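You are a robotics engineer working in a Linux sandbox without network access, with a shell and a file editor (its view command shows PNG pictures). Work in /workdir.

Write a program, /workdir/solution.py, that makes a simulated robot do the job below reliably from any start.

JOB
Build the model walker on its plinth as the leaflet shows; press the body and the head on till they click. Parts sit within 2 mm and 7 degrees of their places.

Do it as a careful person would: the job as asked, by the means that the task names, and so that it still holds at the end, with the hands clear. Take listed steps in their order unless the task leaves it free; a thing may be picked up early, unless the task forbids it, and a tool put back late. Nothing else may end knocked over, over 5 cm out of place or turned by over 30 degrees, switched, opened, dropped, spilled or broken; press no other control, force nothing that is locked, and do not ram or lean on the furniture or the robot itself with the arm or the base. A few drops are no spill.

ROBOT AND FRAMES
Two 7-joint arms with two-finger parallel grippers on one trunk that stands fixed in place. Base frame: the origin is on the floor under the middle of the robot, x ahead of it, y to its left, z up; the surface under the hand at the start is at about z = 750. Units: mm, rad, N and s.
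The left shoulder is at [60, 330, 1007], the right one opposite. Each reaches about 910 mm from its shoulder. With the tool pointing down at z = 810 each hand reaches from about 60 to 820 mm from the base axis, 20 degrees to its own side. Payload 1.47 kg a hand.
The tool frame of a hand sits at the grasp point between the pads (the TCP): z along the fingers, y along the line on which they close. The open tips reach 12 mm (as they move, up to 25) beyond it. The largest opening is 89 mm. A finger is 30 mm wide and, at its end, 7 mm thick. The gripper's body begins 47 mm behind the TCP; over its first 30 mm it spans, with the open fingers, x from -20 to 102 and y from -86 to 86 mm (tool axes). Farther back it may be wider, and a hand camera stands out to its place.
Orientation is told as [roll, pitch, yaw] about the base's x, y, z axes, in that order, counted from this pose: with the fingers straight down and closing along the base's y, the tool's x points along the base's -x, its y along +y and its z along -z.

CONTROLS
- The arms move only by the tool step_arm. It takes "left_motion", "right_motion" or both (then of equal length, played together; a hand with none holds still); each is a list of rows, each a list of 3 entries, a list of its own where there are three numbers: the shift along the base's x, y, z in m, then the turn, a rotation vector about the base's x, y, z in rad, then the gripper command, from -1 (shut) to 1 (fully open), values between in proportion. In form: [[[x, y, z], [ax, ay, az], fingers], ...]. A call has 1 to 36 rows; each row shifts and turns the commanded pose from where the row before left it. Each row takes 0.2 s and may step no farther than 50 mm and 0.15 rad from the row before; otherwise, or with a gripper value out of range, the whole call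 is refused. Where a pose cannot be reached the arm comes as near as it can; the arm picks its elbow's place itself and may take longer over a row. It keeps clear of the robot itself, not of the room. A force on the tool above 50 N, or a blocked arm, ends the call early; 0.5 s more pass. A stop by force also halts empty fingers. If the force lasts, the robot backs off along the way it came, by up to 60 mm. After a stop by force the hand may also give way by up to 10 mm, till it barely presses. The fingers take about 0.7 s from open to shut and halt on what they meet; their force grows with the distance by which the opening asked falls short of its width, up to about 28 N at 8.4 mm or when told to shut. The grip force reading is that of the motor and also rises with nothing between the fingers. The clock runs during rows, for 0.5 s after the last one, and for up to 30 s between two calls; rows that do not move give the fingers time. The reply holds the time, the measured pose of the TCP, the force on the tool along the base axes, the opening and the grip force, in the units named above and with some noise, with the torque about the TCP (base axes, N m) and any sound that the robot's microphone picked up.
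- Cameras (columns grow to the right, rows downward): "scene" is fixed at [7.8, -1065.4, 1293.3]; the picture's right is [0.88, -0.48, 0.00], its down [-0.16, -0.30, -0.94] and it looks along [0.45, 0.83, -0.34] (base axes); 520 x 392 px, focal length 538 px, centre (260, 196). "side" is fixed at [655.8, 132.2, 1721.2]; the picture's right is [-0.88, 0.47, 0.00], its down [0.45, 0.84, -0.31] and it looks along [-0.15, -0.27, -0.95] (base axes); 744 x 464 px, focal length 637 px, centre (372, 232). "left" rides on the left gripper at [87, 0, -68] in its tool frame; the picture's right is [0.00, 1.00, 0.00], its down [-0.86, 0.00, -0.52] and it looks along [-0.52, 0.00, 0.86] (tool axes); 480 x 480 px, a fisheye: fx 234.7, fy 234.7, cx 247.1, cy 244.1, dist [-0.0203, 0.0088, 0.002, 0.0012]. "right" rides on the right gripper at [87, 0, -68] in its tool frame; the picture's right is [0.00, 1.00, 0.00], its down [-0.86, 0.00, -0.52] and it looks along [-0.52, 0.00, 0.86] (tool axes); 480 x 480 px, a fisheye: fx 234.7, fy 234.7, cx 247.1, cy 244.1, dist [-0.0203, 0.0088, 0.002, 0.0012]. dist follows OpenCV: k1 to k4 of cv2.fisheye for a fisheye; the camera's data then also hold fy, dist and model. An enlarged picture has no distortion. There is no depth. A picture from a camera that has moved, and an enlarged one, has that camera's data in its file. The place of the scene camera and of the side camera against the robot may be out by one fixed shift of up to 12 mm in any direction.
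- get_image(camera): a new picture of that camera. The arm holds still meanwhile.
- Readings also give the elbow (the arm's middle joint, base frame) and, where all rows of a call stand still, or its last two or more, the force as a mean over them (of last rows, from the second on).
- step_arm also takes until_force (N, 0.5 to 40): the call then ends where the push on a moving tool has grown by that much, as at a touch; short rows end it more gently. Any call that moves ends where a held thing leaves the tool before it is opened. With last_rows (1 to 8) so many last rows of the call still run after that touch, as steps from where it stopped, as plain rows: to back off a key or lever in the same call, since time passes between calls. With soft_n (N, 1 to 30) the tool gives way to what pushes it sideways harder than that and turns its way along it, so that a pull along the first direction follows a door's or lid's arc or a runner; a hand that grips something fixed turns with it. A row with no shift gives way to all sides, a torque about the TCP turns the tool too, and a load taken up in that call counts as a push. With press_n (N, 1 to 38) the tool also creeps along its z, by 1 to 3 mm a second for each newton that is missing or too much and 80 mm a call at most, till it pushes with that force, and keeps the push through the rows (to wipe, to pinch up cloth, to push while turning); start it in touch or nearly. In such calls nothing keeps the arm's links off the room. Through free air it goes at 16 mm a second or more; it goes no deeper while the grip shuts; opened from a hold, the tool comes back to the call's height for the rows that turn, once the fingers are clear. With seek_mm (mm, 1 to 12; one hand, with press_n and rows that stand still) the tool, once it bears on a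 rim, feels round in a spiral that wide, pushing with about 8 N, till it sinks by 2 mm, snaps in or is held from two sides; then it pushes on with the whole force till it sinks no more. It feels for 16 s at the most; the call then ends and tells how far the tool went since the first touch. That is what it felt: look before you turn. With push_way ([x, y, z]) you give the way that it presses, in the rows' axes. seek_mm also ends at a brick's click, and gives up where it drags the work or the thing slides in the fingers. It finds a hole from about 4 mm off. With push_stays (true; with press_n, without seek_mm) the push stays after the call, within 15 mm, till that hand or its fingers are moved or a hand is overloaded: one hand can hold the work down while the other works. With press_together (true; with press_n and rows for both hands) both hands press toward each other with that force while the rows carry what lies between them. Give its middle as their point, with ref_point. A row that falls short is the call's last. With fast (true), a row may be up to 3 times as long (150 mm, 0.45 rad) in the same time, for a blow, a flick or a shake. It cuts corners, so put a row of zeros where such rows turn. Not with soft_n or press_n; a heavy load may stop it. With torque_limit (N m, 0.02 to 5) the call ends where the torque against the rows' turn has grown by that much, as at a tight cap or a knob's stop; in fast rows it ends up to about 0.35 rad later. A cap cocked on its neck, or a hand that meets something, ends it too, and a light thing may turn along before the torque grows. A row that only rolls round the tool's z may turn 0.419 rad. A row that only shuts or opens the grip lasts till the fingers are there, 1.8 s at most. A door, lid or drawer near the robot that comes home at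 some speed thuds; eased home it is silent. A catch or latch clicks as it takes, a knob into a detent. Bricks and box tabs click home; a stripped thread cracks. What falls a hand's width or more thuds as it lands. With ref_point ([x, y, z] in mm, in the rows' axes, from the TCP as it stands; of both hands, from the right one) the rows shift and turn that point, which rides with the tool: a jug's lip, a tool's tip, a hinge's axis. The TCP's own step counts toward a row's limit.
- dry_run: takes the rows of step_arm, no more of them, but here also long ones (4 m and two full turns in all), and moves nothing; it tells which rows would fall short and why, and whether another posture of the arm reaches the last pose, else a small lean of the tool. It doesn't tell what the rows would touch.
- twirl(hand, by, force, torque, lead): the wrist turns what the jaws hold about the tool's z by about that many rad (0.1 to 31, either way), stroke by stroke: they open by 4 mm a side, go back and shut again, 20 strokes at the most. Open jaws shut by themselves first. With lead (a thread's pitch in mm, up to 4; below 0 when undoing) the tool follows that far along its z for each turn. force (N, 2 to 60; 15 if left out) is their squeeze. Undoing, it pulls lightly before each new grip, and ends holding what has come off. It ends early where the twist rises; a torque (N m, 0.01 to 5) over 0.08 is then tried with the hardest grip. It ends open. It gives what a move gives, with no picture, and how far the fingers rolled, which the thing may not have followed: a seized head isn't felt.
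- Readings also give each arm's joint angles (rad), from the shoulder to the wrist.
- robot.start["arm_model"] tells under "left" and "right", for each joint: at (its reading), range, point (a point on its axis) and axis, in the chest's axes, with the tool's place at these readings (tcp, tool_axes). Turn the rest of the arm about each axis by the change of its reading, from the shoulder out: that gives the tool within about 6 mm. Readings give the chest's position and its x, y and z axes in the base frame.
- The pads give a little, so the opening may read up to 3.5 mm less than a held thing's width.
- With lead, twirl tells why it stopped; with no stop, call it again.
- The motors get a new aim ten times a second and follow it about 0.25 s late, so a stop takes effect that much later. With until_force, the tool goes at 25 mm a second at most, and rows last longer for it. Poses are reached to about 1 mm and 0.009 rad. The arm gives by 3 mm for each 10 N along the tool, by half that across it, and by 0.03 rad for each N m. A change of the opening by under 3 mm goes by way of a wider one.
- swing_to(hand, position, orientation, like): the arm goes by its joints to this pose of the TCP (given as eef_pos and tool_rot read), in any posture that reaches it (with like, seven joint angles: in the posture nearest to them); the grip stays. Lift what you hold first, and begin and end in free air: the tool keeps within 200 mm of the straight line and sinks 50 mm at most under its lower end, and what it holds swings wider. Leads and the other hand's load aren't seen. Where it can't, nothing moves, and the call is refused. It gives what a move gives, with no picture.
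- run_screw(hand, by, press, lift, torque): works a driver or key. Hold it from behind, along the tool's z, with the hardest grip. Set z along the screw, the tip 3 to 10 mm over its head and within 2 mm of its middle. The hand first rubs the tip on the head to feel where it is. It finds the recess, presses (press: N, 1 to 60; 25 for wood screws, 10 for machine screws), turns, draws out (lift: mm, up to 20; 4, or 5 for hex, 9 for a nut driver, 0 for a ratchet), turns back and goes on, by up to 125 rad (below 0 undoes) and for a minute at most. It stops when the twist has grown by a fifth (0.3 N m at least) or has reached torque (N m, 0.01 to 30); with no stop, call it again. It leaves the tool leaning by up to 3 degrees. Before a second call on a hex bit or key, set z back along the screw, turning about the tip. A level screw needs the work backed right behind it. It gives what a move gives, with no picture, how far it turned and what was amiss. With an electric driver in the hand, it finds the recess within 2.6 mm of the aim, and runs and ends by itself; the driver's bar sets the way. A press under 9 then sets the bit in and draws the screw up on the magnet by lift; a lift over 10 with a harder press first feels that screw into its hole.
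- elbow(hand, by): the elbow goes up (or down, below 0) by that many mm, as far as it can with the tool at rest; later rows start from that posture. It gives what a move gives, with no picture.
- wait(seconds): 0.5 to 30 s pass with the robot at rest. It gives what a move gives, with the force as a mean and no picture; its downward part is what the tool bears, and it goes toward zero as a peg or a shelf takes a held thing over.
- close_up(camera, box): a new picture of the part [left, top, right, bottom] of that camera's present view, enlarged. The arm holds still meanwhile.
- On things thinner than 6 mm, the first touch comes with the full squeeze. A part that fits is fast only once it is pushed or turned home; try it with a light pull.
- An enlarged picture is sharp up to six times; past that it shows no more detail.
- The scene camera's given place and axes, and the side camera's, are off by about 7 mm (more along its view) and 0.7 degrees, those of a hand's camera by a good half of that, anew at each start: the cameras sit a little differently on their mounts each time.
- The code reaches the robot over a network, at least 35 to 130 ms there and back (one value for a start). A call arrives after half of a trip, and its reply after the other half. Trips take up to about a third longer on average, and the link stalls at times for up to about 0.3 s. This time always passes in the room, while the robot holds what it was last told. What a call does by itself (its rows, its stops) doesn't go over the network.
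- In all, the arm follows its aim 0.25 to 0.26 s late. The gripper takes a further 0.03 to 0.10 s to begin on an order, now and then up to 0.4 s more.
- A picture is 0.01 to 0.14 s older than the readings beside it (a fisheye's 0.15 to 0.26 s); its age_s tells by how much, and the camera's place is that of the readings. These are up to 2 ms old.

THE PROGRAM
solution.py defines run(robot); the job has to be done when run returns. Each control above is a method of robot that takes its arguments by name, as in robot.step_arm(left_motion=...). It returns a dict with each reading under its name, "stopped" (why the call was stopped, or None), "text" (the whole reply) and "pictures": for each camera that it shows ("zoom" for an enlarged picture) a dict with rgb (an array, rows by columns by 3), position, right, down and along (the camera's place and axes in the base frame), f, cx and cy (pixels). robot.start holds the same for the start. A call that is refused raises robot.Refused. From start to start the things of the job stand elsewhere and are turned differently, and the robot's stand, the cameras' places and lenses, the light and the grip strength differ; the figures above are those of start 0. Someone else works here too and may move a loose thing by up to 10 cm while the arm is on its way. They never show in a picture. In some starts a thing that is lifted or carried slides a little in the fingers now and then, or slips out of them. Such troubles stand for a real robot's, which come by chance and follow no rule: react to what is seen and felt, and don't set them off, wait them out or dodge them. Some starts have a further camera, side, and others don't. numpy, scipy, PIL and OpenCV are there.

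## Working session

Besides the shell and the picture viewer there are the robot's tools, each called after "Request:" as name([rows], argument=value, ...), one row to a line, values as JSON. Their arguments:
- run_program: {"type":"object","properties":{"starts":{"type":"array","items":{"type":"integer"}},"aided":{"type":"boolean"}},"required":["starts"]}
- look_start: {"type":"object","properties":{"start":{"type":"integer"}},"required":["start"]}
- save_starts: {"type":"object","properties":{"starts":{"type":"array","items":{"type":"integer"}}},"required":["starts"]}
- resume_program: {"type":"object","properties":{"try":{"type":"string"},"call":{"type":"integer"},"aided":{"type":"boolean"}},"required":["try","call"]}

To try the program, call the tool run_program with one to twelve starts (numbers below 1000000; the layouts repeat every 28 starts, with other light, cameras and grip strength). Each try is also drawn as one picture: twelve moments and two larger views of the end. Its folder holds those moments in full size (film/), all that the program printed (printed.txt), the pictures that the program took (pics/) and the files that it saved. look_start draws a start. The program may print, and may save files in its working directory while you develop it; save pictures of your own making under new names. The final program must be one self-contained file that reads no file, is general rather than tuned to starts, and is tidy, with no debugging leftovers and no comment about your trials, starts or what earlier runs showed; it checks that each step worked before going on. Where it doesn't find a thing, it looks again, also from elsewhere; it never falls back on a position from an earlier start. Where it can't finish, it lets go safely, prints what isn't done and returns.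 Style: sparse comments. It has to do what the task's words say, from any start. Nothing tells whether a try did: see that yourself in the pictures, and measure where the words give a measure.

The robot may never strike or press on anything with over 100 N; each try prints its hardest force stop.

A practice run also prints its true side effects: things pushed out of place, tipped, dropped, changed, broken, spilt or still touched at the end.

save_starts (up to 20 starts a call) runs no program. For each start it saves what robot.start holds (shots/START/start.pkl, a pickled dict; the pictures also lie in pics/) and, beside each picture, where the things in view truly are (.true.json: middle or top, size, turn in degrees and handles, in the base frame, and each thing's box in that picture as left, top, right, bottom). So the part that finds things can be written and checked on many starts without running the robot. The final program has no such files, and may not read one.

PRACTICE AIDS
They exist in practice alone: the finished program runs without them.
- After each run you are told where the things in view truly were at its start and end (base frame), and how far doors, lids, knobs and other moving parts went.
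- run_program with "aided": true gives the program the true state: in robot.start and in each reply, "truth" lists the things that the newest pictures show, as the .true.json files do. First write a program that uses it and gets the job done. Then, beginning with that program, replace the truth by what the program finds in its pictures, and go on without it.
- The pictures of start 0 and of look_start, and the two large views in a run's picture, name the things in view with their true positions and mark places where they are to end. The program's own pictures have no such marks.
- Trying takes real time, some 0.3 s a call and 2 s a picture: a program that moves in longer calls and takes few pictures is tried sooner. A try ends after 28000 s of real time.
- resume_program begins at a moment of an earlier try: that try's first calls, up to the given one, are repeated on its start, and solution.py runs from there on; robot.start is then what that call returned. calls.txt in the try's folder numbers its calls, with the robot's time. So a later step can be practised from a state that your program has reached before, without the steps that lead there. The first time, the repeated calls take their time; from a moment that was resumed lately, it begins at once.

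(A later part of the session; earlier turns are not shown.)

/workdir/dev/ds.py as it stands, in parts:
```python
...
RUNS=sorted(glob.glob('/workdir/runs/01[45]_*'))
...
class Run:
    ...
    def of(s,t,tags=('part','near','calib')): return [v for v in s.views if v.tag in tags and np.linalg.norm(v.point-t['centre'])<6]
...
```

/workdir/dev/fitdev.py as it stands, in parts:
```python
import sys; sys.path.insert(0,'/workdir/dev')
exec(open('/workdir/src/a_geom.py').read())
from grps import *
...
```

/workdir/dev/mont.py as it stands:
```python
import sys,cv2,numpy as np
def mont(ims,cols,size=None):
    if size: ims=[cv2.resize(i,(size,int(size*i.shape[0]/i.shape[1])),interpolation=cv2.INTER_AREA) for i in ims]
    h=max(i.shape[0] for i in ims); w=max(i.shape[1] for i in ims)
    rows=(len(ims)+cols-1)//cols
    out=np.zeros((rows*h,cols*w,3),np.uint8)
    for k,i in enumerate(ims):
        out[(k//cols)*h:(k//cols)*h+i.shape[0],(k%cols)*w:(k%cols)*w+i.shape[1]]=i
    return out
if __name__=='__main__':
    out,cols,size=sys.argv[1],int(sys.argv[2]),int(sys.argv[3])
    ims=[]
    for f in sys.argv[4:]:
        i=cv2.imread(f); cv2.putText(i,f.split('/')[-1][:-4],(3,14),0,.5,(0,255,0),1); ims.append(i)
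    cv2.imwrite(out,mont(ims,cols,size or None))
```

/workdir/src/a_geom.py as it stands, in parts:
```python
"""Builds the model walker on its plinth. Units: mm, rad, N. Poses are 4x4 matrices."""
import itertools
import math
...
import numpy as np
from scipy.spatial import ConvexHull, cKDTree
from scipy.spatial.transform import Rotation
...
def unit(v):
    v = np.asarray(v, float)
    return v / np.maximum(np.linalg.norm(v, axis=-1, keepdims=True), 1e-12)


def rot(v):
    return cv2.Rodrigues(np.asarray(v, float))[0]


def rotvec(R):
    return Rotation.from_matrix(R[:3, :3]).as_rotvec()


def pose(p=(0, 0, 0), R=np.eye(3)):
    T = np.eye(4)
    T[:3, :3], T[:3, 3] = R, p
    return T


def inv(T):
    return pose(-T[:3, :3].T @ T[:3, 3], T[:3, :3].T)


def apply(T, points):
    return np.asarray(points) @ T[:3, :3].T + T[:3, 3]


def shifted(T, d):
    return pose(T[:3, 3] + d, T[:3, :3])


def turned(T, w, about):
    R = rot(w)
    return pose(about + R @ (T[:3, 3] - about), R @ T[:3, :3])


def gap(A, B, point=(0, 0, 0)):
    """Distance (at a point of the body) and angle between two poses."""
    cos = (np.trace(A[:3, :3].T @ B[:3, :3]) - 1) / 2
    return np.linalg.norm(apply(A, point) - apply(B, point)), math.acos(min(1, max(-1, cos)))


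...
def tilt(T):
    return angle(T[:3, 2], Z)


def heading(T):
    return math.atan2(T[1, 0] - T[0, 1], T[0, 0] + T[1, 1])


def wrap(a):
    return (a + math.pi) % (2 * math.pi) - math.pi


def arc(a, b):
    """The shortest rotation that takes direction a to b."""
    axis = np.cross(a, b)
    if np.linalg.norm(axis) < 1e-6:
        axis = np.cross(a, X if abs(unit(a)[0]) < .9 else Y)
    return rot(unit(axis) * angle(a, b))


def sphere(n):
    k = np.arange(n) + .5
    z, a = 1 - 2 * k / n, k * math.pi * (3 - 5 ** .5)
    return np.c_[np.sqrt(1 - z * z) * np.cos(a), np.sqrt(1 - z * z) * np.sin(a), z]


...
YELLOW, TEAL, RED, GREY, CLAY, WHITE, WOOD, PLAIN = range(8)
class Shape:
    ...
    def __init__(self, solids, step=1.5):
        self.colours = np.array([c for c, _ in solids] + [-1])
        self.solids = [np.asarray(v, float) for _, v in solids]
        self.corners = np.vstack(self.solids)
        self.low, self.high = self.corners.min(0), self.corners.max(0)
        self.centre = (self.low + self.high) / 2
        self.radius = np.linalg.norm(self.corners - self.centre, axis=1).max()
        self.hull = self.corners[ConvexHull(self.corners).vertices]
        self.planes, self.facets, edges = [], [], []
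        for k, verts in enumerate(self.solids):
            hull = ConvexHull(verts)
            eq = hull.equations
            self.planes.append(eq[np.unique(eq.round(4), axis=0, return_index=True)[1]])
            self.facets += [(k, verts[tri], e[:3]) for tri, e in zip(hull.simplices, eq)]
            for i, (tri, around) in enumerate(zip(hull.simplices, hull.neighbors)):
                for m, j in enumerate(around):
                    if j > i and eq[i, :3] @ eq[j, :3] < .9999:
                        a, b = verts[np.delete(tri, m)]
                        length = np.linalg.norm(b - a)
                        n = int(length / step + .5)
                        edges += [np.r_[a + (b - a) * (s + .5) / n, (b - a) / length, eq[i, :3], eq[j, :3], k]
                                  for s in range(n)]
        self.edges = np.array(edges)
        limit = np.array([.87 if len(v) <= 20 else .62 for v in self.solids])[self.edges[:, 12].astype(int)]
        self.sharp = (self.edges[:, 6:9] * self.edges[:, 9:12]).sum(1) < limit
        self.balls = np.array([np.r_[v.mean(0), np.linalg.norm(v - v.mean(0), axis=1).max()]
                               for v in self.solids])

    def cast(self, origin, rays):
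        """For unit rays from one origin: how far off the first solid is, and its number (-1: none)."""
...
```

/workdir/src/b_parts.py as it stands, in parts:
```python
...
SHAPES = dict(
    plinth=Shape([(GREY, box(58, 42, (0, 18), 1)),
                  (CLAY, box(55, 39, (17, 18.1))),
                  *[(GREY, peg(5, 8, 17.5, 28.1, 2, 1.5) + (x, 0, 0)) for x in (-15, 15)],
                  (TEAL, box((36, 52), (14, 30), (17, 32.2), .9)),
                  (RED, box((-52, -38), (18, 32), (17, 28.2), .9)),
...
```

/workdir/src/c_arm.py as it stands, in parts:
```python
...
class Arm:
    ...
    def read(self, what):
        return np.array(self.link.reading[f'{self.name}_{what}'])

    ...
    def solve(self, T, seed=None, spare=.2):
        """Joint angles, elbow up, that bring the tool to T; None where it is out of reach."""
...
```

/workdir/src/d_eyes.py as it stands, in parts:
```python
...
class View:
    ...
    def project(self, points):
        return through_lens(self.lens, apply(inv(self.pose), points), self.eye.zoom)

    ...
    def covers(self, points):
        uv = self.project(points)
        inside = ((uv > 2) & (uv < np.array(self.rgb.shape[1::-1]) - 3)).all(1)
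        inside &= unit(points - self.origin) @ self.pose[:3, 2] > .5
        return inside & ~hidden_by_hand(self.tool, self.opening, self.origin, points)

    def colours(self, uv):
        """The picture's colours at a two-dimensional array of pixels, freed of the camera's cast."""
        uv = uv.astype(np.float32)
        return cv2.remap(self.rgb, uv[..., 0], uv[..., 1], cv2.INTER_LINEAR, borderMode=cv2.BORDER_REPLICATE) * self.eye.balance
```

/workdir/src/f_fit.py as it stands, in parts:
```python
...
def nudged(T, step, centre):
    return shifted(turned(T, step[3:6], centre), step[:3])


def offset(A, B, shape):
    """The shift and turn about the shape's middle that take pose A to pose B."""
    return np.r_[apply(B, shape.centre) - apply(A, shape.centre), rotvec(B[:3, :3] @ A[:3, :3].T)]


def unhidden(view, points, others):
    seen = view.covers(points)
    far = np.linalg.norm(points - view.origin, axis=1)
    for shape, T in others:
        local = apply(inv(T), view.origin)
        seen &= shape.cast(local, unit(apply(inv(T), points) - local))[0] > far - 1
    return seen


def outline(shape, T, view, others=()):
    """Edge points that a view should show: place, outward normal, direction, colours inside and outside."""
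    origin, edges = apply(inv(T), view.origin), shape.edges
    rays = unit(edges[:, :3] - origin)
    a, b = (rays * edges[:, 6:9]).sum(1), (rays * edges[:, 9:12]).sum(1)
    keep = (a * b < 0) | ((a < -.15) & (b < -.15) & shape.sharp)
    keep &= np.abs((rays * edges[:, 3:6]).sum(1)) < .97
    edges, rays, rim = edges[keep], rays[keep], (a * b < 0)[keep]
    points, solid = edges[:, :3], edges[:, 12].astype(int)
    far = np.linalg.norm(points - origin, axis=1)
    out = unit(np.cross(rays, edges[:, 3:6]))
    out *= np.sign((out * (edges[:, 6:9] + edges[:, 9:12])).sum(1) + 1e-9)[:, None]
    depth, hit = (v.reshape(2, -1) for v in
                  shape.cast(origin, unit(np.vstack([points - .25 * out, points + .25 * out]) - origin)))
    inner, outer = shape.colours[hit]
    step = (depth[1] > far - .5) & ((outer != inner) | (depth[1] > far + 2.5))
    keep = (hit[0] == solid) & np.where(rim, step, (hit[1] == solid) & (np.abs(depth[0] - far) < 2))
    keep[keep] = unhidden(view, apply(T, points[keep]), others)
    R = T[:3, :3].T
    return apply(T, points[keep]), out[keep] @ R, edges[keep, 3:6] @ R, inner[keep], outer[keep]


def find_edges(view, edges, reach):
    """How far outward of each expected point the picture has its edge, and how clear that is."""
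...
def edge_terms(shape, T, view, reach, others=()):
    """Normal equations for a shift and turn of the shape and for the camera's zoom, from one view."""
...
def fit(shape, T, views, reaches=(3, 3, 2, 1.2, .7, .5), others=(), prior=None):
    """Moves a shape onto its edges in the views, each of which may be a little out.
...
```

```bash
cd /workdir; cat > src/e_colour.py <<'EOF'


# ---------------------------------------------------------------- colours

TABLE_COLOUR = np.array([205, 172, 124], np.float32)
# Mean and spread of log red/green, log green/blue and log brightness, once the table has its own colour.
PALETTE = [
    (YELLOW, (.31, .95, 4.82), (.04, .26, .2)), (YELLOW, (.36, .85, 4.32), (.03, .17, .25)),
    (YELLOW, (.4, 1.1, 4.23), (.04, .18, .28)),
    (TEAL, (-.3, .08, 4.09), (.12, .06, .25)), (TEAL, (-.48, -.03, 4.72), (.12, .04, .22)),
    (RED, (.76, .3, 4.06), (.1, .07, .28)), (RED, (.71, .19, 4.64), (.09, .05, .22)),
    (GREY, (.18, .22, 3.86), (.09, .09, .28)), (GREY, (.07, .1, 4.02), (.04, .04, .28)),
    (GREY, (.03, .02, 4.5), (.03, .03, .33)),
    (CLAY, (.33, .33, 4.9), (.03, .04, .2)),
    (WHITE, (.06, .11, 5.2), (.025, .03, .19)), (WHITE, (.04, .09, 5.41), (.03, .04, .13)),
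    (WOOD, (.18, .34, 4.88), (.025, .035, .21)), (WOOD, (.16, .3, 5.12), (.025, .035, .16))]


def colour_table():
    level = np.log(((np.arange(64) + .5) / 3.5) ** 2 + 10).astype(np.float32)
    r, g, b = np.meshgrid(level, level, level, indexing='ij', sparse=True)
    odds = np.zeros((64, 64, 64, 8), np.float32)
    for colour, mean, spread in PALETTE:
        far = sum(((v - m) / s) ** 2 for v, m, s in zip((r - g, g - b, (r + g + b) / 3), mean, spread))
        odds[..., colour] += (1 + far / 6) ** -4.5 / np.prod(spread)
    odds /= odds.sum(-1, keepdims=True)
    odds[..., PLAIN] = .8 * odds[..., :CLAY].sum(-1) + .15
    return odds.reshape(-1, 8)


COLOUR_TABLE = colour_table()


def colour_odds(rgb):
    """For each pixel, how likely it is to be of each colour."""
    level = np.minimum(np.sqrt(rgb) * 3.5, 63).astype(np.int32)
    return COLOUR_TABLE[level[..., 0] << 12 | level[..., 1] << 6 | level[..., 2]]


def paint(shape, T, origin, points):
    """The colour (-1: none) and depth of a shape on the rays from an origin through points."""
    start = apply(inv(T), origin)
    depth, solid = shape.cast(start, unit(apply(inv(T), points.reshape(-1, 3)) - start))
    return shape.colours[solid].reshape(points.shape[:-1]), depth.reshape(points.shape[:-1])


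def in_line(thing, origin, point, reach):
    return np.linalg.norm(np.cross(thing.centre - origin, unit(point - origin))) < thing.shape.radius + reach


class Patch:
    """A square of a view, seen head-on, with how well each colour would explain each of its pixels."""

    def __init__(self, view, centre, half, step, others=()):
        self.origin, self.centre, self.step = view.origin, centre, step
        self.axes, self.n = arc(Z, centre - self.origin), math.ceil(half / step)
        line = np.arange(-self.n, self.n + 1) * step
        self.grid = centre + np.stack(np.meshgrid(line, line), -1) @ self.axes.T[:2]
        odds = colour_odds(view.colours(view.project(self.grid)))
        self.open = view.covers(self.grid.reshape(-1, 3)).reshape(odds.shape[:2]).astype(np.float32)
        for other in others:
            if in_line(other, self.origin, centre, 1.5 * half):
                colour = paint(other.shape, other.pose, self.origin, self.grid)[0]
                self.open *= np.where(colour < 0, 1, 1 - np.take_along_axis(odds, colour[..., None], 2)[..., 0])
        self.gain = (2 * odds - 1) * self.open[..., None] * step ** 2

    def pixels(self, points):
        local = (points - self.origin) @ self.axes
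        return local[..., :2] / local[..., 2:] * np.linalg.norm(self.centre - self.origin) / self.step + self.n

    def score(self, shape, T):
        """The area that a pose explains less the area that it gets wrong, and the area that it covers."""
        colour = paint(shape, T, self.origin, self.grid)[0]
        on = colour >= 0
        return self.gain[on, colour[on]].sum(), self.open[on].sum() * self.step ** 2

    def slide(self, shape, T, shifts):
        """The same gain for many shifts of a pose."""
        centre, n = apply(T, shape.centre), math.ceil(1.1 * shape.radius / self.step)
        line = np.arange(-n, n + 1) * self.step
        colour = paint(shape, T, self.origin, centre + np.stack(np.meshgrid(line, line), -1) @ self.axes.T[:2])[0]
        total = np.zeros(self.open.shape, np.float32)
        for c in set(colour.flat) - {-1}:
            total += cv2.filter2D(self.gain[..., c], -1, (colour == c).astype(np.float32), borderType=cv2.BORDER_CONSTANT)
        return map_coordinates(total, self.pixels(centre + shifts).T[::-1], order=1, cval=total.min())


def lattice(*spans):
    """All combinations of shifts, each span being a direction, a reach and a step."""
    lines = [np.outer(np.arange(-(reach // step), reach // step + 1) * step, way) for way, reach, step in spans]
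    return sum(line.reshape((-1,) + (1,) * k + (3,)) for k, line in enumerate(lines)).reshape(-1, 3)


def align(shape, T, patches, shifts):
    """The best of some shifts of a pose, and its gain."""
    gain = sum(patch.slide(shape, T, shifts) for patch in patches)
    best = (gain - .02 * (shifts ** 2).sum(1) ** .5).argmax()
    return shifted(T, shifts[best]), gain[best]
EOF
python3 - <<'EOF'
s=open('/workdir/src/a_geom.py').read()
s=s.replace("from scipy.spatial import ConvexHull, cKDTree","from scipy.ndimage import map_coordinates\nfrom scipy.spatial import ConvexHull")
open('/workdir/src/a_geom.py','w').write(s)
s=open('/workdir/src/f_fit.py').read()
i=s.index('def unhidden'); j=s.index('def outline')
s=s[:i]+'''def unhidden(view, points, others):
    seen = view.covers(points)
    far = np.linalg.norm(points - view.origin, axis=1)
    for other in others:
        if len(points) and in_line(other, view.origin, points.mean(0), np.ptp(points, axis=0).max()):
            seen &= paint(other.shape, other.pose, view.origin, points)[1] > far - 1
    return seen


'''+s[j:]
s+='''

def edge_support(shape, T, view, others=()):
    """For each edge point that a view should show, how well the picture bears it out (0 to 1)."""
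    edges = outline(shape, T, view, others)
    if len(edges[0]) < 8:
        return np.zeros(0)
    miss, weight, grain = find_edges(view, edges, .8)
    return np.minimum(1, 2 * weight) * np.exp(-.5 * (miss / max(.25, .8 * grain)) ** 2)


def calibrate(things):
    """Learns how the cameras truly sit from things that were seen from several sides."""
    eyes = list(dict.fromkeys(view.eye for thing in things for view in thing.views))
    size = 7 * len(eyes) + 6 * len(things)
    sightings = []
    for k, thing in enumerate(things):
        for view in thing.views:
            T = thing.pose
            if view.eye.doubt > 1:
                patch = Patch(view, thing.centre, thing.shape.radius + 25, 2)
                T = align(thing.shape, T, [patch], lattice(*[(way, 24, 1) for way in patch.axes.T[:2]]))[0]
            T = fit(thing.shape, T, [view], (3, 2, 1.2, .7, .5, .5))[1][0]
            support = edge_support(thing.shape, T, view)
            if len(support) > 40 and support.mean() > .45:
                sightings.append((k, view, inv(view.pose) @ T, view.eye.zoom, view.pose[:3, :3],
                                  *edge_terms(thing.shape, T, view, .5)))
    slack, trust = np.diag(np.r_[[.3] * 3, [.001] * 3, 0] ** 2), np.ones(len(sightings))
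    for turn in range(5):
        H, g = np.eye(size) * 1e-6, np.zeros(size)
        for e, eye in enumerate(eyes):
            stiff = np.r_[[5.] * 3, [.007] * 3, .007] ** -2
            H[7 * e:7 * e + 7, 7 * e:7 * e + 7] += np.diag(stiff)
            g[7 * e:7 * e + 7] -= stiff * np.r_[eye.error[:3, 3], rotvec(eye.error), eye.zoom - 1]
        for i, (k, view, seen, zoom, _, Hv, gv) in enumerate(sightings):
            thing, R, e, t = things[k], view.pose[:3, :3], 7 * eyes.index(view.eye), 7 * len(eyes) + 6 * k
            J = np.zeros((7, size))
            J[:6, t:t + 6], J[:3, e:e + 3], J[3:6, e + 3:e + 6], J[6, e + 6] = np.eye(6), -R, -R, 1
            J[:3, e + 3:e + 6] = np.cross(thing.centre - view.origin, R.T).T
            miss = np.r_[offset(thing.pose, view.pose @ seen, thing.shape), zoom - view.eye.zoom]
            soft = np.linalg.inv(np.eye(7) + Hv @ slack)
            if turn > 1:
                trust[i] = 1 / (1 + miss @ soft @ Hv @ miss / 30)
            H += trust[i] * J.T @ soft @ Hv @ J
            g += trust[i] * J.T @ soft @ (gv + Hv @ miss)
        step = np.linalg.solve(H, g)
        for eye, own in zip(eyes, step[:7 * len(eyes)].reshape(-1, 7)):
            eye.error, eye.zoom = eye.error @ pose(own[:3], rot(own[3:6])), eye.zoom + own[6]
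        for thing, own in zip(things, step[7 * len(eyes):].reshape(-1, 6)):
            thing.pose = nudged(thing.pose, own, thing.centre)
    spread = np.sqrt(np.diag(np.linalg.inv(H)))
    for e, eye in enumerate(eyes):
        eye.doubt = max(.4, spread[7 * e:7 * e + 3].max())
    return trust
'''
open('/workdir/src/f_fit.py','w').write(s)
EOF
cat > src/g_find.py <<'EOF'


# ---------------------------------------------------------------- telling parts and their poses

class Thing:
    def __init__(self, kind, T, views=()):
        self.kind, self.shape, self.pose, self.views = kind, SHAPES[kind], T, list(views)
        self.rivals = []

    @property
    def centre(self):
        return apply(self.pose, self.shape.centre)


ASPECTS = [arc(way, Z) for way in sphere(260)]
CUBE_TURNS = Rotation.create_group('O').as_matrix()
HALF_TURNS = Rotation.create_group('D2').as_matrix()
SPAN = 14       # pixels from the middle to the rim of a template
ROUND = np.hypot(*np.mgrid[-SPAN:SPAN + 1, -SPAN:SPAN + 1]) <= SPAN


@functools.lru_cache(None)
def templates(kind):
    """A part's colours as seen from all round, and which colours these are."""
    shape = SHAPES[kind]
    used = sorted(set(shape.colours) - {-1})
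    grid = np.argwhere(ROUND)[:, ::-1] - SPAN
    grid = np.c_[grid * shape.radius / SPAN, np.zeros(len(grid))]
    images = [paint(shape, pose(-R @ shape.centre, R), -500 * Z, grid)[0] for R in ASPECTS]
    return (np.array(images)[:, None] == np.array(used)[:, None]).reshape(len(ASPECTS), -1).astype(np.float32), used


def guesses(kind, patch, count=4):
    """The best distinct poses of a part near the middle of a patch, with their gains."""
    shape, (images, used) = SHAPES[kind], templates(kind)
    size = shape.radius / SPAN
    stride = max(1, round(3 / size))
    n = SPAN + 4 * stride
    gain = cv2.GaussianBlur(patch.gain[..., used], (0, 0), .5 * size / patch.step) * (size / patch.step) ** 2
    rolls, scores = [rot(Z * a) for a in np.arange(28) * 2 * math.pi / 28], []
    for roll in rolls:
        A = roll[:2, :2] * size / patch.step
        warp = np.c_[A, patch.n - A @ (n, n)]
        image = np.array([cv2.warpAffine(gain[..., c], warp, (2 * n + 1,) * 2, flags=cv2.INTER_LINEAR | cv2.WARP_INVERSE_MAP)
                          for c in range(len(used))])
        windows = np.lib.stride_tricks.sliding_window_view(image, ROUND.shape, (1, 2))[:, ::stride, ::stride]
        scores.append(windows.transpose(1, 2, 0, 3, 4)[..., ROUND].reshape(81, -1) @ images.T)
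    scores = np.array(scores)
    where, best, found = scores.argmax(1), scores.max(1), []
    for r, a in zip(*np.unravel_index(np.argsort(-best, axis=None)[:200], best.shape)):
        R = patch.axes @ rolls[r] @ ASPECTS[a]
        if all(gap(pose(R=R), T)[1] > .5 for _, T in found):
            shift = np.array([where[r, a] % 9 - 4, where[r, a] // 9 - 4, 0]) * size * stride
            found.append((best[r, a], pose(patch.centre + patch.axes @ rolls[r] @ shift - R @ shape.centre, R)))
            if len(found) == count:
                break
    return found


def judge(thing, others=()):
    """Rates a pose: its merit for comparing, and the shares of its area and edges that the views bear out."""
    gain = area = 0
    edges = []
    for view in thing.views:
        T = fit(thing.shape, thing.pose, [view], (.7,), others, anchor(thing.shape, thing.pose, .01, 1e-4))[1][0]
        part, whole = Patch(view, thing.centre, thing.shape.radius, thing.shape.radius / 30, others).score(thing.shape, T)
        gain, area = gain + part, area + whole
        edges.append(edge_support(thing.shape, T, view, others))
    edges = np.concatenate(edges)
    thing.merit = gain + 2 * thing.shape.step * (edges - .4).sum()
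    thing.agreement = gain / (area + 60), edges.sum() / (len(edges) + 5)
    return thing.merit


def anchor(shape, T0, shift, turn):
    """A prior that holds a shape near a pose."""
    stiff = np.diag(np.repeat([shift, turn], 3) ** -2.)
    return lambda T: (stiff, stiff @ offset(T, T0, shape))


def credible(thing):
    return thing.agreement[0] > .6 and thing.agreement[1] > .5


def recognise(kinds, centre, views, others=()):
    """The part that best explains some views round a point, or None."""
    patches = [Patch(view, centre, max(SHAPES[kind].radius for kind in kinds) + 25, 1.5, others) for view in views]
    rough = []
    for patch in patches[:2]:
        found = sorted(((gain, kind, T) for kind in kinds for gain, T in guesses(kind, patch)), key=lambda f: -f[0])
        depths = lattice((patch.axes[:, 2], 36 * (len(views) > 1), 1.5), *[(way, 3, 1.5) for way in patch.axes.T[:2]])
        rough += [(kind, *align(SHAPES[kind], T, patches, depths))
                  for gain, kind, T in found[:14] if gain > max(60, .55 * found[0][0])]
    things = []

    def weigh(candidates, count):
        for kind, T, _ in sorted(candidates, key=lambda c: -c[2]):
            if count and all(t.kind != kind or gap(t.pose, T)[1] > .3 for t in things):
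                things.append(Thing(kind, fit(SHAPES[kind], T, views, (4, 4, 3, 3, 2, 1.2, .7), others)[0], views))
                judge(things[-1], others)
                count -= 1
        things.sort(key=lambda t: -t.merit)

    weigh(rough, 7)
    if not things:
        return None
    best, near = things[0], lattice(*[(way, 4, 1) for way in np.eye(3)])
    twins = [turned(best.pose, best.pose[:3, :3] @ rotvec(R), best.centre)
             for R in (CUBE_TURNS if best.kind == 'head' else HALF_TURNS)]
    twins = [(best.kind, *align(best.shape, T, patches, near)) for T in twins]
    weigh([twin for twin in twins if twin[2] > .7 * max(t[2] for t in twins)], 8)
    best = things[0]
    best.rivals = [t for t in things[1:] if t.kind != best.kind or gap(t.pose, best.pose)[1] > .3]
    return best
EOF
sed -i 's/^import itertools/import functools\nimport itertools/' src/a_geom.py
sed -i 's/        self.colours = np.array(\[c for c, _ in solids\] + \[-1\])/        self.colours, self.step = np.array([c for c, _ in solids] + [-1]), step/' src/a_geom.py
cat >> dev/ds.py <<'EOF'
def balance(r):
    for v in r.views[:2]:
        G=np.stack(np.meshgrid(np.arange(330,760,8.),np.arange(-480,480,8.),[750.]),-1)[:,:,0]
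        c=v.colours(v.project(G)).reshape(-1,3)[v.covers(G.reshape(-1,3))]; k=c[:,2]/(c[:,0]+1); w=c[np.abs(k-np.percentile(k,35))<.06]
        v.eye.balance=TABLE_COLOUR/np.median(w,0)
EOF
cat > dev/t_cal.py <<'EOF'
exec(open('/workdir/dev/ds.py').read())
CAL={}
for d in RUNS:
    r=Run(d); balance(r); t0=time.time()
    t=[t for t in r.parts if 'plinth' in t['name']][0]; V=r.of(t); v=min(V[:2],key=lambda v:np.linalg.norm(v.origin-t['centre']))
    p=recognise(['plinth'],np.array(t['centre'])+(4,-3,0),[v]); t1=time.time()
    p.views=V; tr=calibrate([p]); z1=[e.zoom for e in r.eyes.values()]; tr=calibrate([p]); judge(p)
    print(r.start,'%.1f %.1f'%(t1-t0,time.time()-t1),np.round(p.centre-t['centre'],1),round(np.degrees(wrap(heading(p.pose)-np.radians(t['yaw']))),1),round(np.degrees(tilt(p.pose))-t['tilt'],1),np.round(p.agreement,2),len(tr),tr.min().round(2),[(e.error[:3,3].round(1).tolist(),round(e.zoom,3).item(),round(float(e.doubt),2)) for e in r.eyes.values()])
    CAL[d]={h:(e.error,e.zoom,e.doubt) for h,e in r.eyes.items()}
pickle.dump(CAL,open('/workdir/dev/cal.pkl','wb'))
EOF
time python3 dev/t_cal.py
```

```text
28 0.5 0.7 [-0.5  0.3  0.3] -0.3 0.1 [0.86 0.87] 10 0.5 [([-4.5, -0.9, -3.2], 1.0, 0.54), ([-2.6, 1.9, 0.2], 1.001, 0.45)]
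32 0.3 0.6 [-0.5  0.7 -1.9] 0.5 -0.0 [0.81 0.8 ] 10 0.65 [([1.5, -1.4, 5.8], 0.999, 0.47), ([-1.8, 0.6, -1.5], 1.003, 0.51)]
39 0.3 0.6 [-0.8  0.2  0.3] 0.2 0.0 [0.79 0.85] 10 0.6 [([-0.8, -2.2, -5.2], 1.001, 0.6), ([-0.9, -2.9, -6.2], 0.998, 0.49)]
33 0.3 0.6 [ 1.2  0.  -0.4] 0.2 0.0 [0.85 0.86] 10 0.68 [([-1.5, -4.6, -2.9], 1.0, 0.51), ([0.8, 2.3, -5.2], 0.999, 0.45)]
34 0.3 0.6 [ 0.7 -0.1  0.5] -0.0 0.1 [0.84 0.74] 10 0.39 [([0.0, -1.5, 5.4], 1.001, 0.51), ([3.5, -0.3, -4.3], 1.003, 0.57)]
35 0.3 0.6 [0.1 0.5 0.5] 0.0 0.1 [0.85 0.87] 10 0.77 [([-0.9, 1.1, 1.4], 0.998, 0.5), ([1.4, -2.2, -4.1], 1.0, 0.42)]
36 0.2 0.6 [-0.7  0.5  1.2] -0.3 0.3 [0.83 0.8 ] 10 0.56 [([0.9, -2.3, 2.1], 0.994, 0.5), ([-2.9, -2.5, 1.1], 1.001, 0.48)]
37 0.3 0.6 [-0.3 -0.  -0.2] 0.3 0.1 [0.83 0.76] 10 0.57 [([-2.1, 0.0, -0.6], 0.999, 0.54), ([-2.4, 0.7, 4.3], 0.996, 0.65)]
38 0.3 0.6 [ 0.1 -0.4 -0.3] -0.0 0.4 [0.83 0.78] 10 0.46 [([3.4, -0.4, 5.0], 0.998, 0.53), ([2.1, -1.2, -4.5], 0.998, 0.55)]
40 0.3 0.6 [ 0.3 -0.6 -0.1] 0.3 0.1 [0.81 0.76] 10 0.63 [([0.7, 1.1, 0.5], 0.999, 0.61), ([-5.1, -1.4, -4.0], 0.999, 0.45)]
41 0.3 0.6 [-0.8  0.3 -0.1] 0.2 -0.3 [0.75 0.73] 10 0.51 [([-2.5, -0.8, 1.7], 0.999, 0.53), ([4.6, 3.6, 4.9], 1.0, 0.48)]
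42 0.3 0.6 [ 0.7 -1.4 -0. ] -0.6 0.1 [0.81 0.83] 10 0.59 [([-0.4, -2.2, -8.3], 0.997, 0.48), ([4.7, 1.6, -5.2], 0.993, 0.61)]
43 0.3 0.6 [ 1.   0.3 -0.2] -0.5 0.0 [0.83 0.79] 10 0.54 [([4.2, 0.6, 5.3], 1.003, 0.57), ([1.5, -3.4, -0.7], 1.002, 0.63)]
44 0.3 0.6 [-0.4  0.5  0.2] 0.4 0.1 [0.79 0.86] 10 0.71 [([1.0, 2.0, -9.4], 0.998, 0.43), ([1.0, -5.8, 3.6], 0.998, 0.4)]
45 0.2 0.6 [-0.9  1.3  0.8] -0.2 0.1 [0.82 0.82] 10 0.38 [([-0.4, 2.6, -1.1], 0.996, 0.51), ([-3.1, -0.2, -4.4], 1.0, 0.42)]
real	0m17.691s
user	0m17.357s
sys	0m0.188s
```

```bash
cd /workdir && ls && ls src dev && wc -l src/*.py
```

```text
dev
pics
runs
shots
solution.py
src
start0
dev:
__pycache__
ba.py
boot.pkl
boot.py
cal.pkl
collect.py
data.py
ds.py
e1.py
e2.py
e3.py
e4.py
e5.py
fitdev.py
grps.py
init.py
lab.py
m1.py
m2.py
mlib.py
models.py
mont.py
ov.py
pal.py
pix.npy
state.pkl
stitch.py
t_cal.py
und.py
xlib.py

src:
a_geom.py
b_parts.py
c_arm.py
d_eyes.py
e_colour.py
f_fit.py
g_find.py
  174 src/a_geom.py
   62 src/b_parts.py
  146 src/c_arm.py
   97 src/d_eyes.py
   98 src/e_colour.py
  158 src/f_fit.py
  114 src/g_find.py
  849 total
```

```bash
cd /workdir && cat src/a_geom.py src/b_parts.py
```

```text
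"""Builds the model walker on its plinth. Units: mm, rad, N. Poses are 4x4 matrices."""
import functools
import itertools
import math

import cv2
import numpy as np
from scipy.ndimage import map_coordinates
from scipy.spatial import ConvexHull
from scipy.spatial.transform import Rotation

# ---------------------------------------------------------------- geometry

X, Y, Z = np.eye(3)


def unit(v):
    v = np.asarray(v, float)
    return v / np.maximum(np.linalg.norm(v, axis=-1, keepdims=True), 1e-12)


def rot(v):
    return cv2.Rodrigues(np.asarray(v, float))[0]


def rotvec(R):
    return Rotation.from_matrix(R[:3, :3]).as_rotvec()


def pose(p=(0, 0, 0), R=np.eye(3)):
    T = np.eye(4)
    T[:3, :3], T[:3, 3] = R, p
    return T


def inv(T):
    return pose(-T[:3, :3].T @ T[:3, 3], T[:3, :3].T)


def apply(T, points):
    return np.asarray(points) @ T[:3, :3].T + T[:3, 3]


def shifted(T, d):
    return pose(T[:3, 3] + d, T[:3, :3])


def turned(T, w, about):
    R = rot(w)
    return pose(about + R @ (T[:3, 3] - about), R @ T[:3, :3])


def gap(A, B, point=(0, 0, 0)):
    """Distance (at a point of the body) and angle between two poses."""
    cos = (np.trace(A[:3, :3].T @ B[:3, :3]) - 1) / 2
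    return np.linalg.norm(apply(A, point) - apply(B, point)), math.acos(min(1, max(-1, cos)))


def angle(a, b):
    return math.acos(min(1, max(-1, float(unit(a) @ unit(b)))))


def tilt(T):
    return angle(T[:3, 2], Z)


def heading(T):
    return math.atan2(T[1, 0] - T[0, 1], T[0, 0] + T[1, 1])


def wrap(a):
    return (a + math.pi) % (2 * math.pi) - math.pi


def arc(a, b):
    """The shortest rotation that takes direction a to b."""
    axis = np.cross(a, b)
    if np.linalg.norm(axis) < 1e-6:
        axis = np.cross(a, X if abs(unit(a)[0]) < .9 else Y)
    return rot(unit(axis) * angle(a, b))


def sphere(n):
    k = np.arange(n) + .5
    z, a = 1 - 2 * k / n, k * math.pi * (3 - 5 ** .5)
    return np.c_[np.sqrt(1 - z * z) * np.cos(a), np.sqrt(1 - z * z) * np.sin(a), z]


def box(x, y, z, r=0):
    """Corners of a box given by its three ranges (a number: symmetric), rounded by r."""
    spans = np.array([(-s, s) if np.isscalar(s) else s for s in (x, y, z)], float)
    if not r:
        return np.array(list(itertools.product(*spans)))
    octant = unit([d for d in itertools.product(range(3), repeat=3) if sum(d) == 2])
    middle, half = spans.mean(1), np.abs(np.diff(spans)[:, 0]) / 2 - r
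    return np.vstack([middle + np.array(s) * (half + r * octant)
                      for s in itertools.product((-1, 1), repeat=3)])


def disc(axis, centre, radius, n=16):
    a = np.arange(n) * 2 * math.pi / n
    return np.roll(np.c_[0 * a, np.cos(a), np.sin(a)], axis, 1) * radius * 1.01 + centre


def rod(axis, centre, radius, span):
    return np.vstack([disc(axis, np.add(centre, np.eye(3)[axis] * s), radius) for s in span])


def peg(x, y, z0, z1, chamfer, inset):
    return np.vstack([box(x, y, (z0, z1 - chamfer)), box(x - inset, y - inset, (z1, z1))])


YELLOW, TEAL, RED, GREY, CLAY, WHITE, WOOD, PLAIN = range(8)


class Shape:
    """A union of coloured convex solids, each given by its corner points."""

    def __init__(self, solids, step=1.5):
        self.colours, self.step = np.array([c for c, _ in solids] + [-1]), step
        self.solids = [np.asarray(v, float) for _, v in solids]
        self.corners = np.vstack(self.solids)
        self.low, self.high = self.corners.min(0), self.corners.max(0)
        self.centre = (self.low + self.high) / 2
        self.radius = np.linalg.norm(self.corners - self.centre, axis=1).max()
        self.hull = self.corners[ConvexHull(self.corners).vertices]
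        self.planes, self.facets, edges = [], [], []
        for k, verts in enumerate(self.solids):
            hull = ConvexHull(verts)
            eq = hull.equations
            self.planes.append(eq[np.unique(eq.round(4), axis=0, return_index=True)[1]])
            self.facets += [(k, verts[tri], e[:3]) for tri, e in zip(hull.simplices, eq)]
            for i, (tri, around) in enumerate(zip(hull.simplices, hull.neighbors)):
                for m, j in enumerate(around):
                    if j > i and eq[i, :3] @ eq[j, :3] < .9999:
                        a, b = verts[np.delete(tri, m)]
                        length = np.linalg.norm(b - a)
                        n = int(length / step + .5)
                        edges += [np.r_[a + (b - a) * (s + .5) / n, (b - a) / length, eq[i, :3], eq[j, :3], k]
                                  for s in range(n)]
        self.edges = np.array(edges)
        limit = np.array([.87 if len(v) <= 20 else .62 for v in self.solids])[self.edges[:, 12].astype(int)]
        self.sharp = (self.edges[:, 6:9] * self.edges[:, 9:12]).sum(1) < limit
        self.balls = np.array([np.r_[v.mean(0), np.linalg.norm(v - v.mean(0), axis=1).max()]
                               for v in self.solids])

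    def cast(self, origin, rays):
        """For unit rays from one origin: how far off the first solid is, and its number (-1: none)."""
        depth, first = np.full(len(rays), np.inf), np.full(len(rays), -1)
        to = self.balls[:, :3] - origin
        near = (to ** 2).sum(1) - (rays @ to.T) ** 2 < self.balls[:, 3] ** 2
        for k in np.flatnonzero(near.any(0)):
            i = np.flatnonzero(near[:, k])
            normals, offsets = self.planes[k][:, :3], self.planes[k][:, 3]
            slope = normals @ rays[i].T + 1e-12
            t = -(normals @ origin + offsets)[:, None] / slope
            enter = np.where(slope < 0, t, 0).max(0)
            hit = (enter < np.where(slope > 0, t, np.inf).min(0)) & (enter < depth[i])
            depth[i[hit]], first[i[hit]] = enter[hit], k
        return depth, first

    def distance(self, points):
        """About how far points are from the shape; below zero inside."""
        return np.min([(p[:, :3] @ points.T + p[:, 3:]).max(0) for p in self.planes], axis=0)

    def surface(self, step):
        """Points spread over the outer surface, with their normals and colours."""
        rng = np.random.default_rng(0)
        solid, corners, normals = (np.array(v) for v in zip(*self.facets))
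        area = np.linalg.norm(np.cross(corners[:, 1] - corners[:, 0], corners[:, 2] - corners[:, 0]), axis=1) / 2
        i = np.searchsorted(np.cumsum(area), np.arange(step ** 2 / 2, area.sum() - 1e-6, step ** 2))
        points = np.einsum('nk,nkd->nd', rng.dirichlet((1, 1, 1), len(i)), corners[i])
        outer = self.distance(points + .05 * normals[i]) > 0
        return points[outer], normals[i][outer], self.colours[solid[i]][outer]


# ---------------------------------------------------------------- the parts
# Each part's origin is the middle of its underside; its front faces -y.

def socket(x, y, at=(0, 0, 0)):
    return PLAIN, box(x, y, (-.05, 1)) + at


def arm_solids(side):
    return [(TEAL, box(9, 12, (28.6, 50.6), 1.7)),
            (GREY, box(5.7, 5.8, (14, 30))),
            (YELLOW, box(9, (-20.1, 11), (0, 15.4), 1.4)),
            (GREY, peg(4, 4, 8.5, 20.1, 2, 1.5)[:, ::-1] * (side, 1, 1) + (0, 0, 39.6)),
            (PLAIN, box((-side * 9.3, -side * 8), 10.1, (40.7, 46.6)))]


SHAPES = dict(
    plinth=Shape([(GREY, box(58, 42, (0, 18), 1)),
                  (CLAY, box(55, 39, (17, 18.1))),
                  *[(GREY, peg(5, 8, 17.5, 28.1, 2, 1.5) + (x, 0, 0)) for x in (-15, 15)],
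                  (TEAL, box((36, 52), (14, 30), (17, 32.2), .9)),
                  (RED, box((-52, -38), (18, 32), (17, 28.2), .9)),
                  (PLAIN, box(28, (-42.3, -41), (4.1, 14.5)))], 2.5),
    leg=Shape([(YELLOW, box(11.5, (-14, 16), (0, 13.8))),
               (GREY, np.vstack([box(11.5, (-14, -14), (0, 13.5)), box(11.5, (-26.2, -26.2), (0, 4))])),
               (YELLOW, box(8.5, (-10, 9), (13, 36.1), 1.3)),
               (TEAL, box(5.4, (-10.7, -9), (18.3, 33.9))),
               (GREY, rod(0, (0, -1.1, 39), 6.45, (-10, 10))),
               (GREY, box(7, 8.1, (42.2, 58.3), .9)),
               (GREY, peg(4.5, 4.5, 58, 67.4, 2, 1.5)),
               socket(5.2, 8.2)]),
    hip=Shape([(GREY, box(24.5, 13, (0, 17.9))),
               (GREY, rod(2, (0, 0, 0), 12.1, (17.5, 21.05))),
               (GREY, peg(6, 6, 20.5, 31.1, 2, 1.5)),
               (RED, np.vstack([box(8, (-17, -12.5), (10, 17)), box(3.7, (-17, -12.5), (.1, .1))])),
               socket(4.7, 4.7, (-15, 0, 0)), socket(4.7, 4.7, (15, 0, 0))]),
    body=Shape([(YELLOW, box(25, 17, (0, 42))),
                (GREY, rod(2, (0, -1, 0), 9, (41.5, 44.2))),
                (GREY, peg(4.5, 4.5, 44, 52.3, 2, 1.5) + (0, -1, 0)),
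                (TEAL, np.vstack([box(23.1, (-17, -17), (10, 41.2)), box(18.1, (-24.1, -24.1), (18, 35.2))])),
                (GREY, np.vstack([box(7, (20.8, 23.8), (8, 31.2)), box(5, (21.6, 23), (34.2, 34.2))])),
                (GREY, box(1.8, (16.5, 21.3), (8, 34.2))),
                (PLAIN, box(25.05, (-5.2, 3.2), (26.3, 34.7))),
                (PLAIN, box(22, (-17.3, -16), (2.5, 8.1))),
                socket(6.1, 6.1, (0, -1, 0))]),
    engine=Shape([(RED, box(17, 10.5, (0, 34.1))),
                  *[(GREY, rod(2, (x, 2.5, 0), r, span)) for x in (-9, 9)
                    for r, span in ((3.9, (33.5, 44.7)), (4.76, (44.7, 47.2)))],
                  (PLAIN, box(3.3, (-10.55, -7.7), (-.05, 28.5))),
                  (PLAIN, box(7.35, (-7.7, -4.1), (-.05, 1))),
                  *[(GREY, box(12, (9.5, 10.9), (z - 1.3, z + 1.3))) for z in (8.3, 13.3, 18.3, 23.3)]]),
    claw=Shape(arm_solids(1) + [
        (GREY, np.vstack([box((3 * s, 9 * s), (-19.5, -29.2), (1.3, 13.4)),
                          box((3 * s, 3.1 * s), (-37.2, -37.2), (1.3, 13.4))])) for s in (-1, 1)]),
    drill=Shape(arm_solids(-1) + [
        (GREY, np.vstack([disc(1, (0, -20.1, 7.4), 8.1), disc(1, (0, -40.3, 7.4), .4)]))]),
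    head=Shape([(YELLOW, box(11.9, 11.4, (0, 16.2))),
                (YELLOW, np.vstack([box(12.1, 11.6, (16.2, 16.2)), box(8, 8, (21.3, 21.3))])),
                (GREY, box(9.9, (-12.2, -10), (7.4, 13.6))),
                (TEAL, box(8.45, (-12.8, -10), (8.9, 12.4))),
                socket(4.6, 4.6, (0, -.5, 0))], 1))
```

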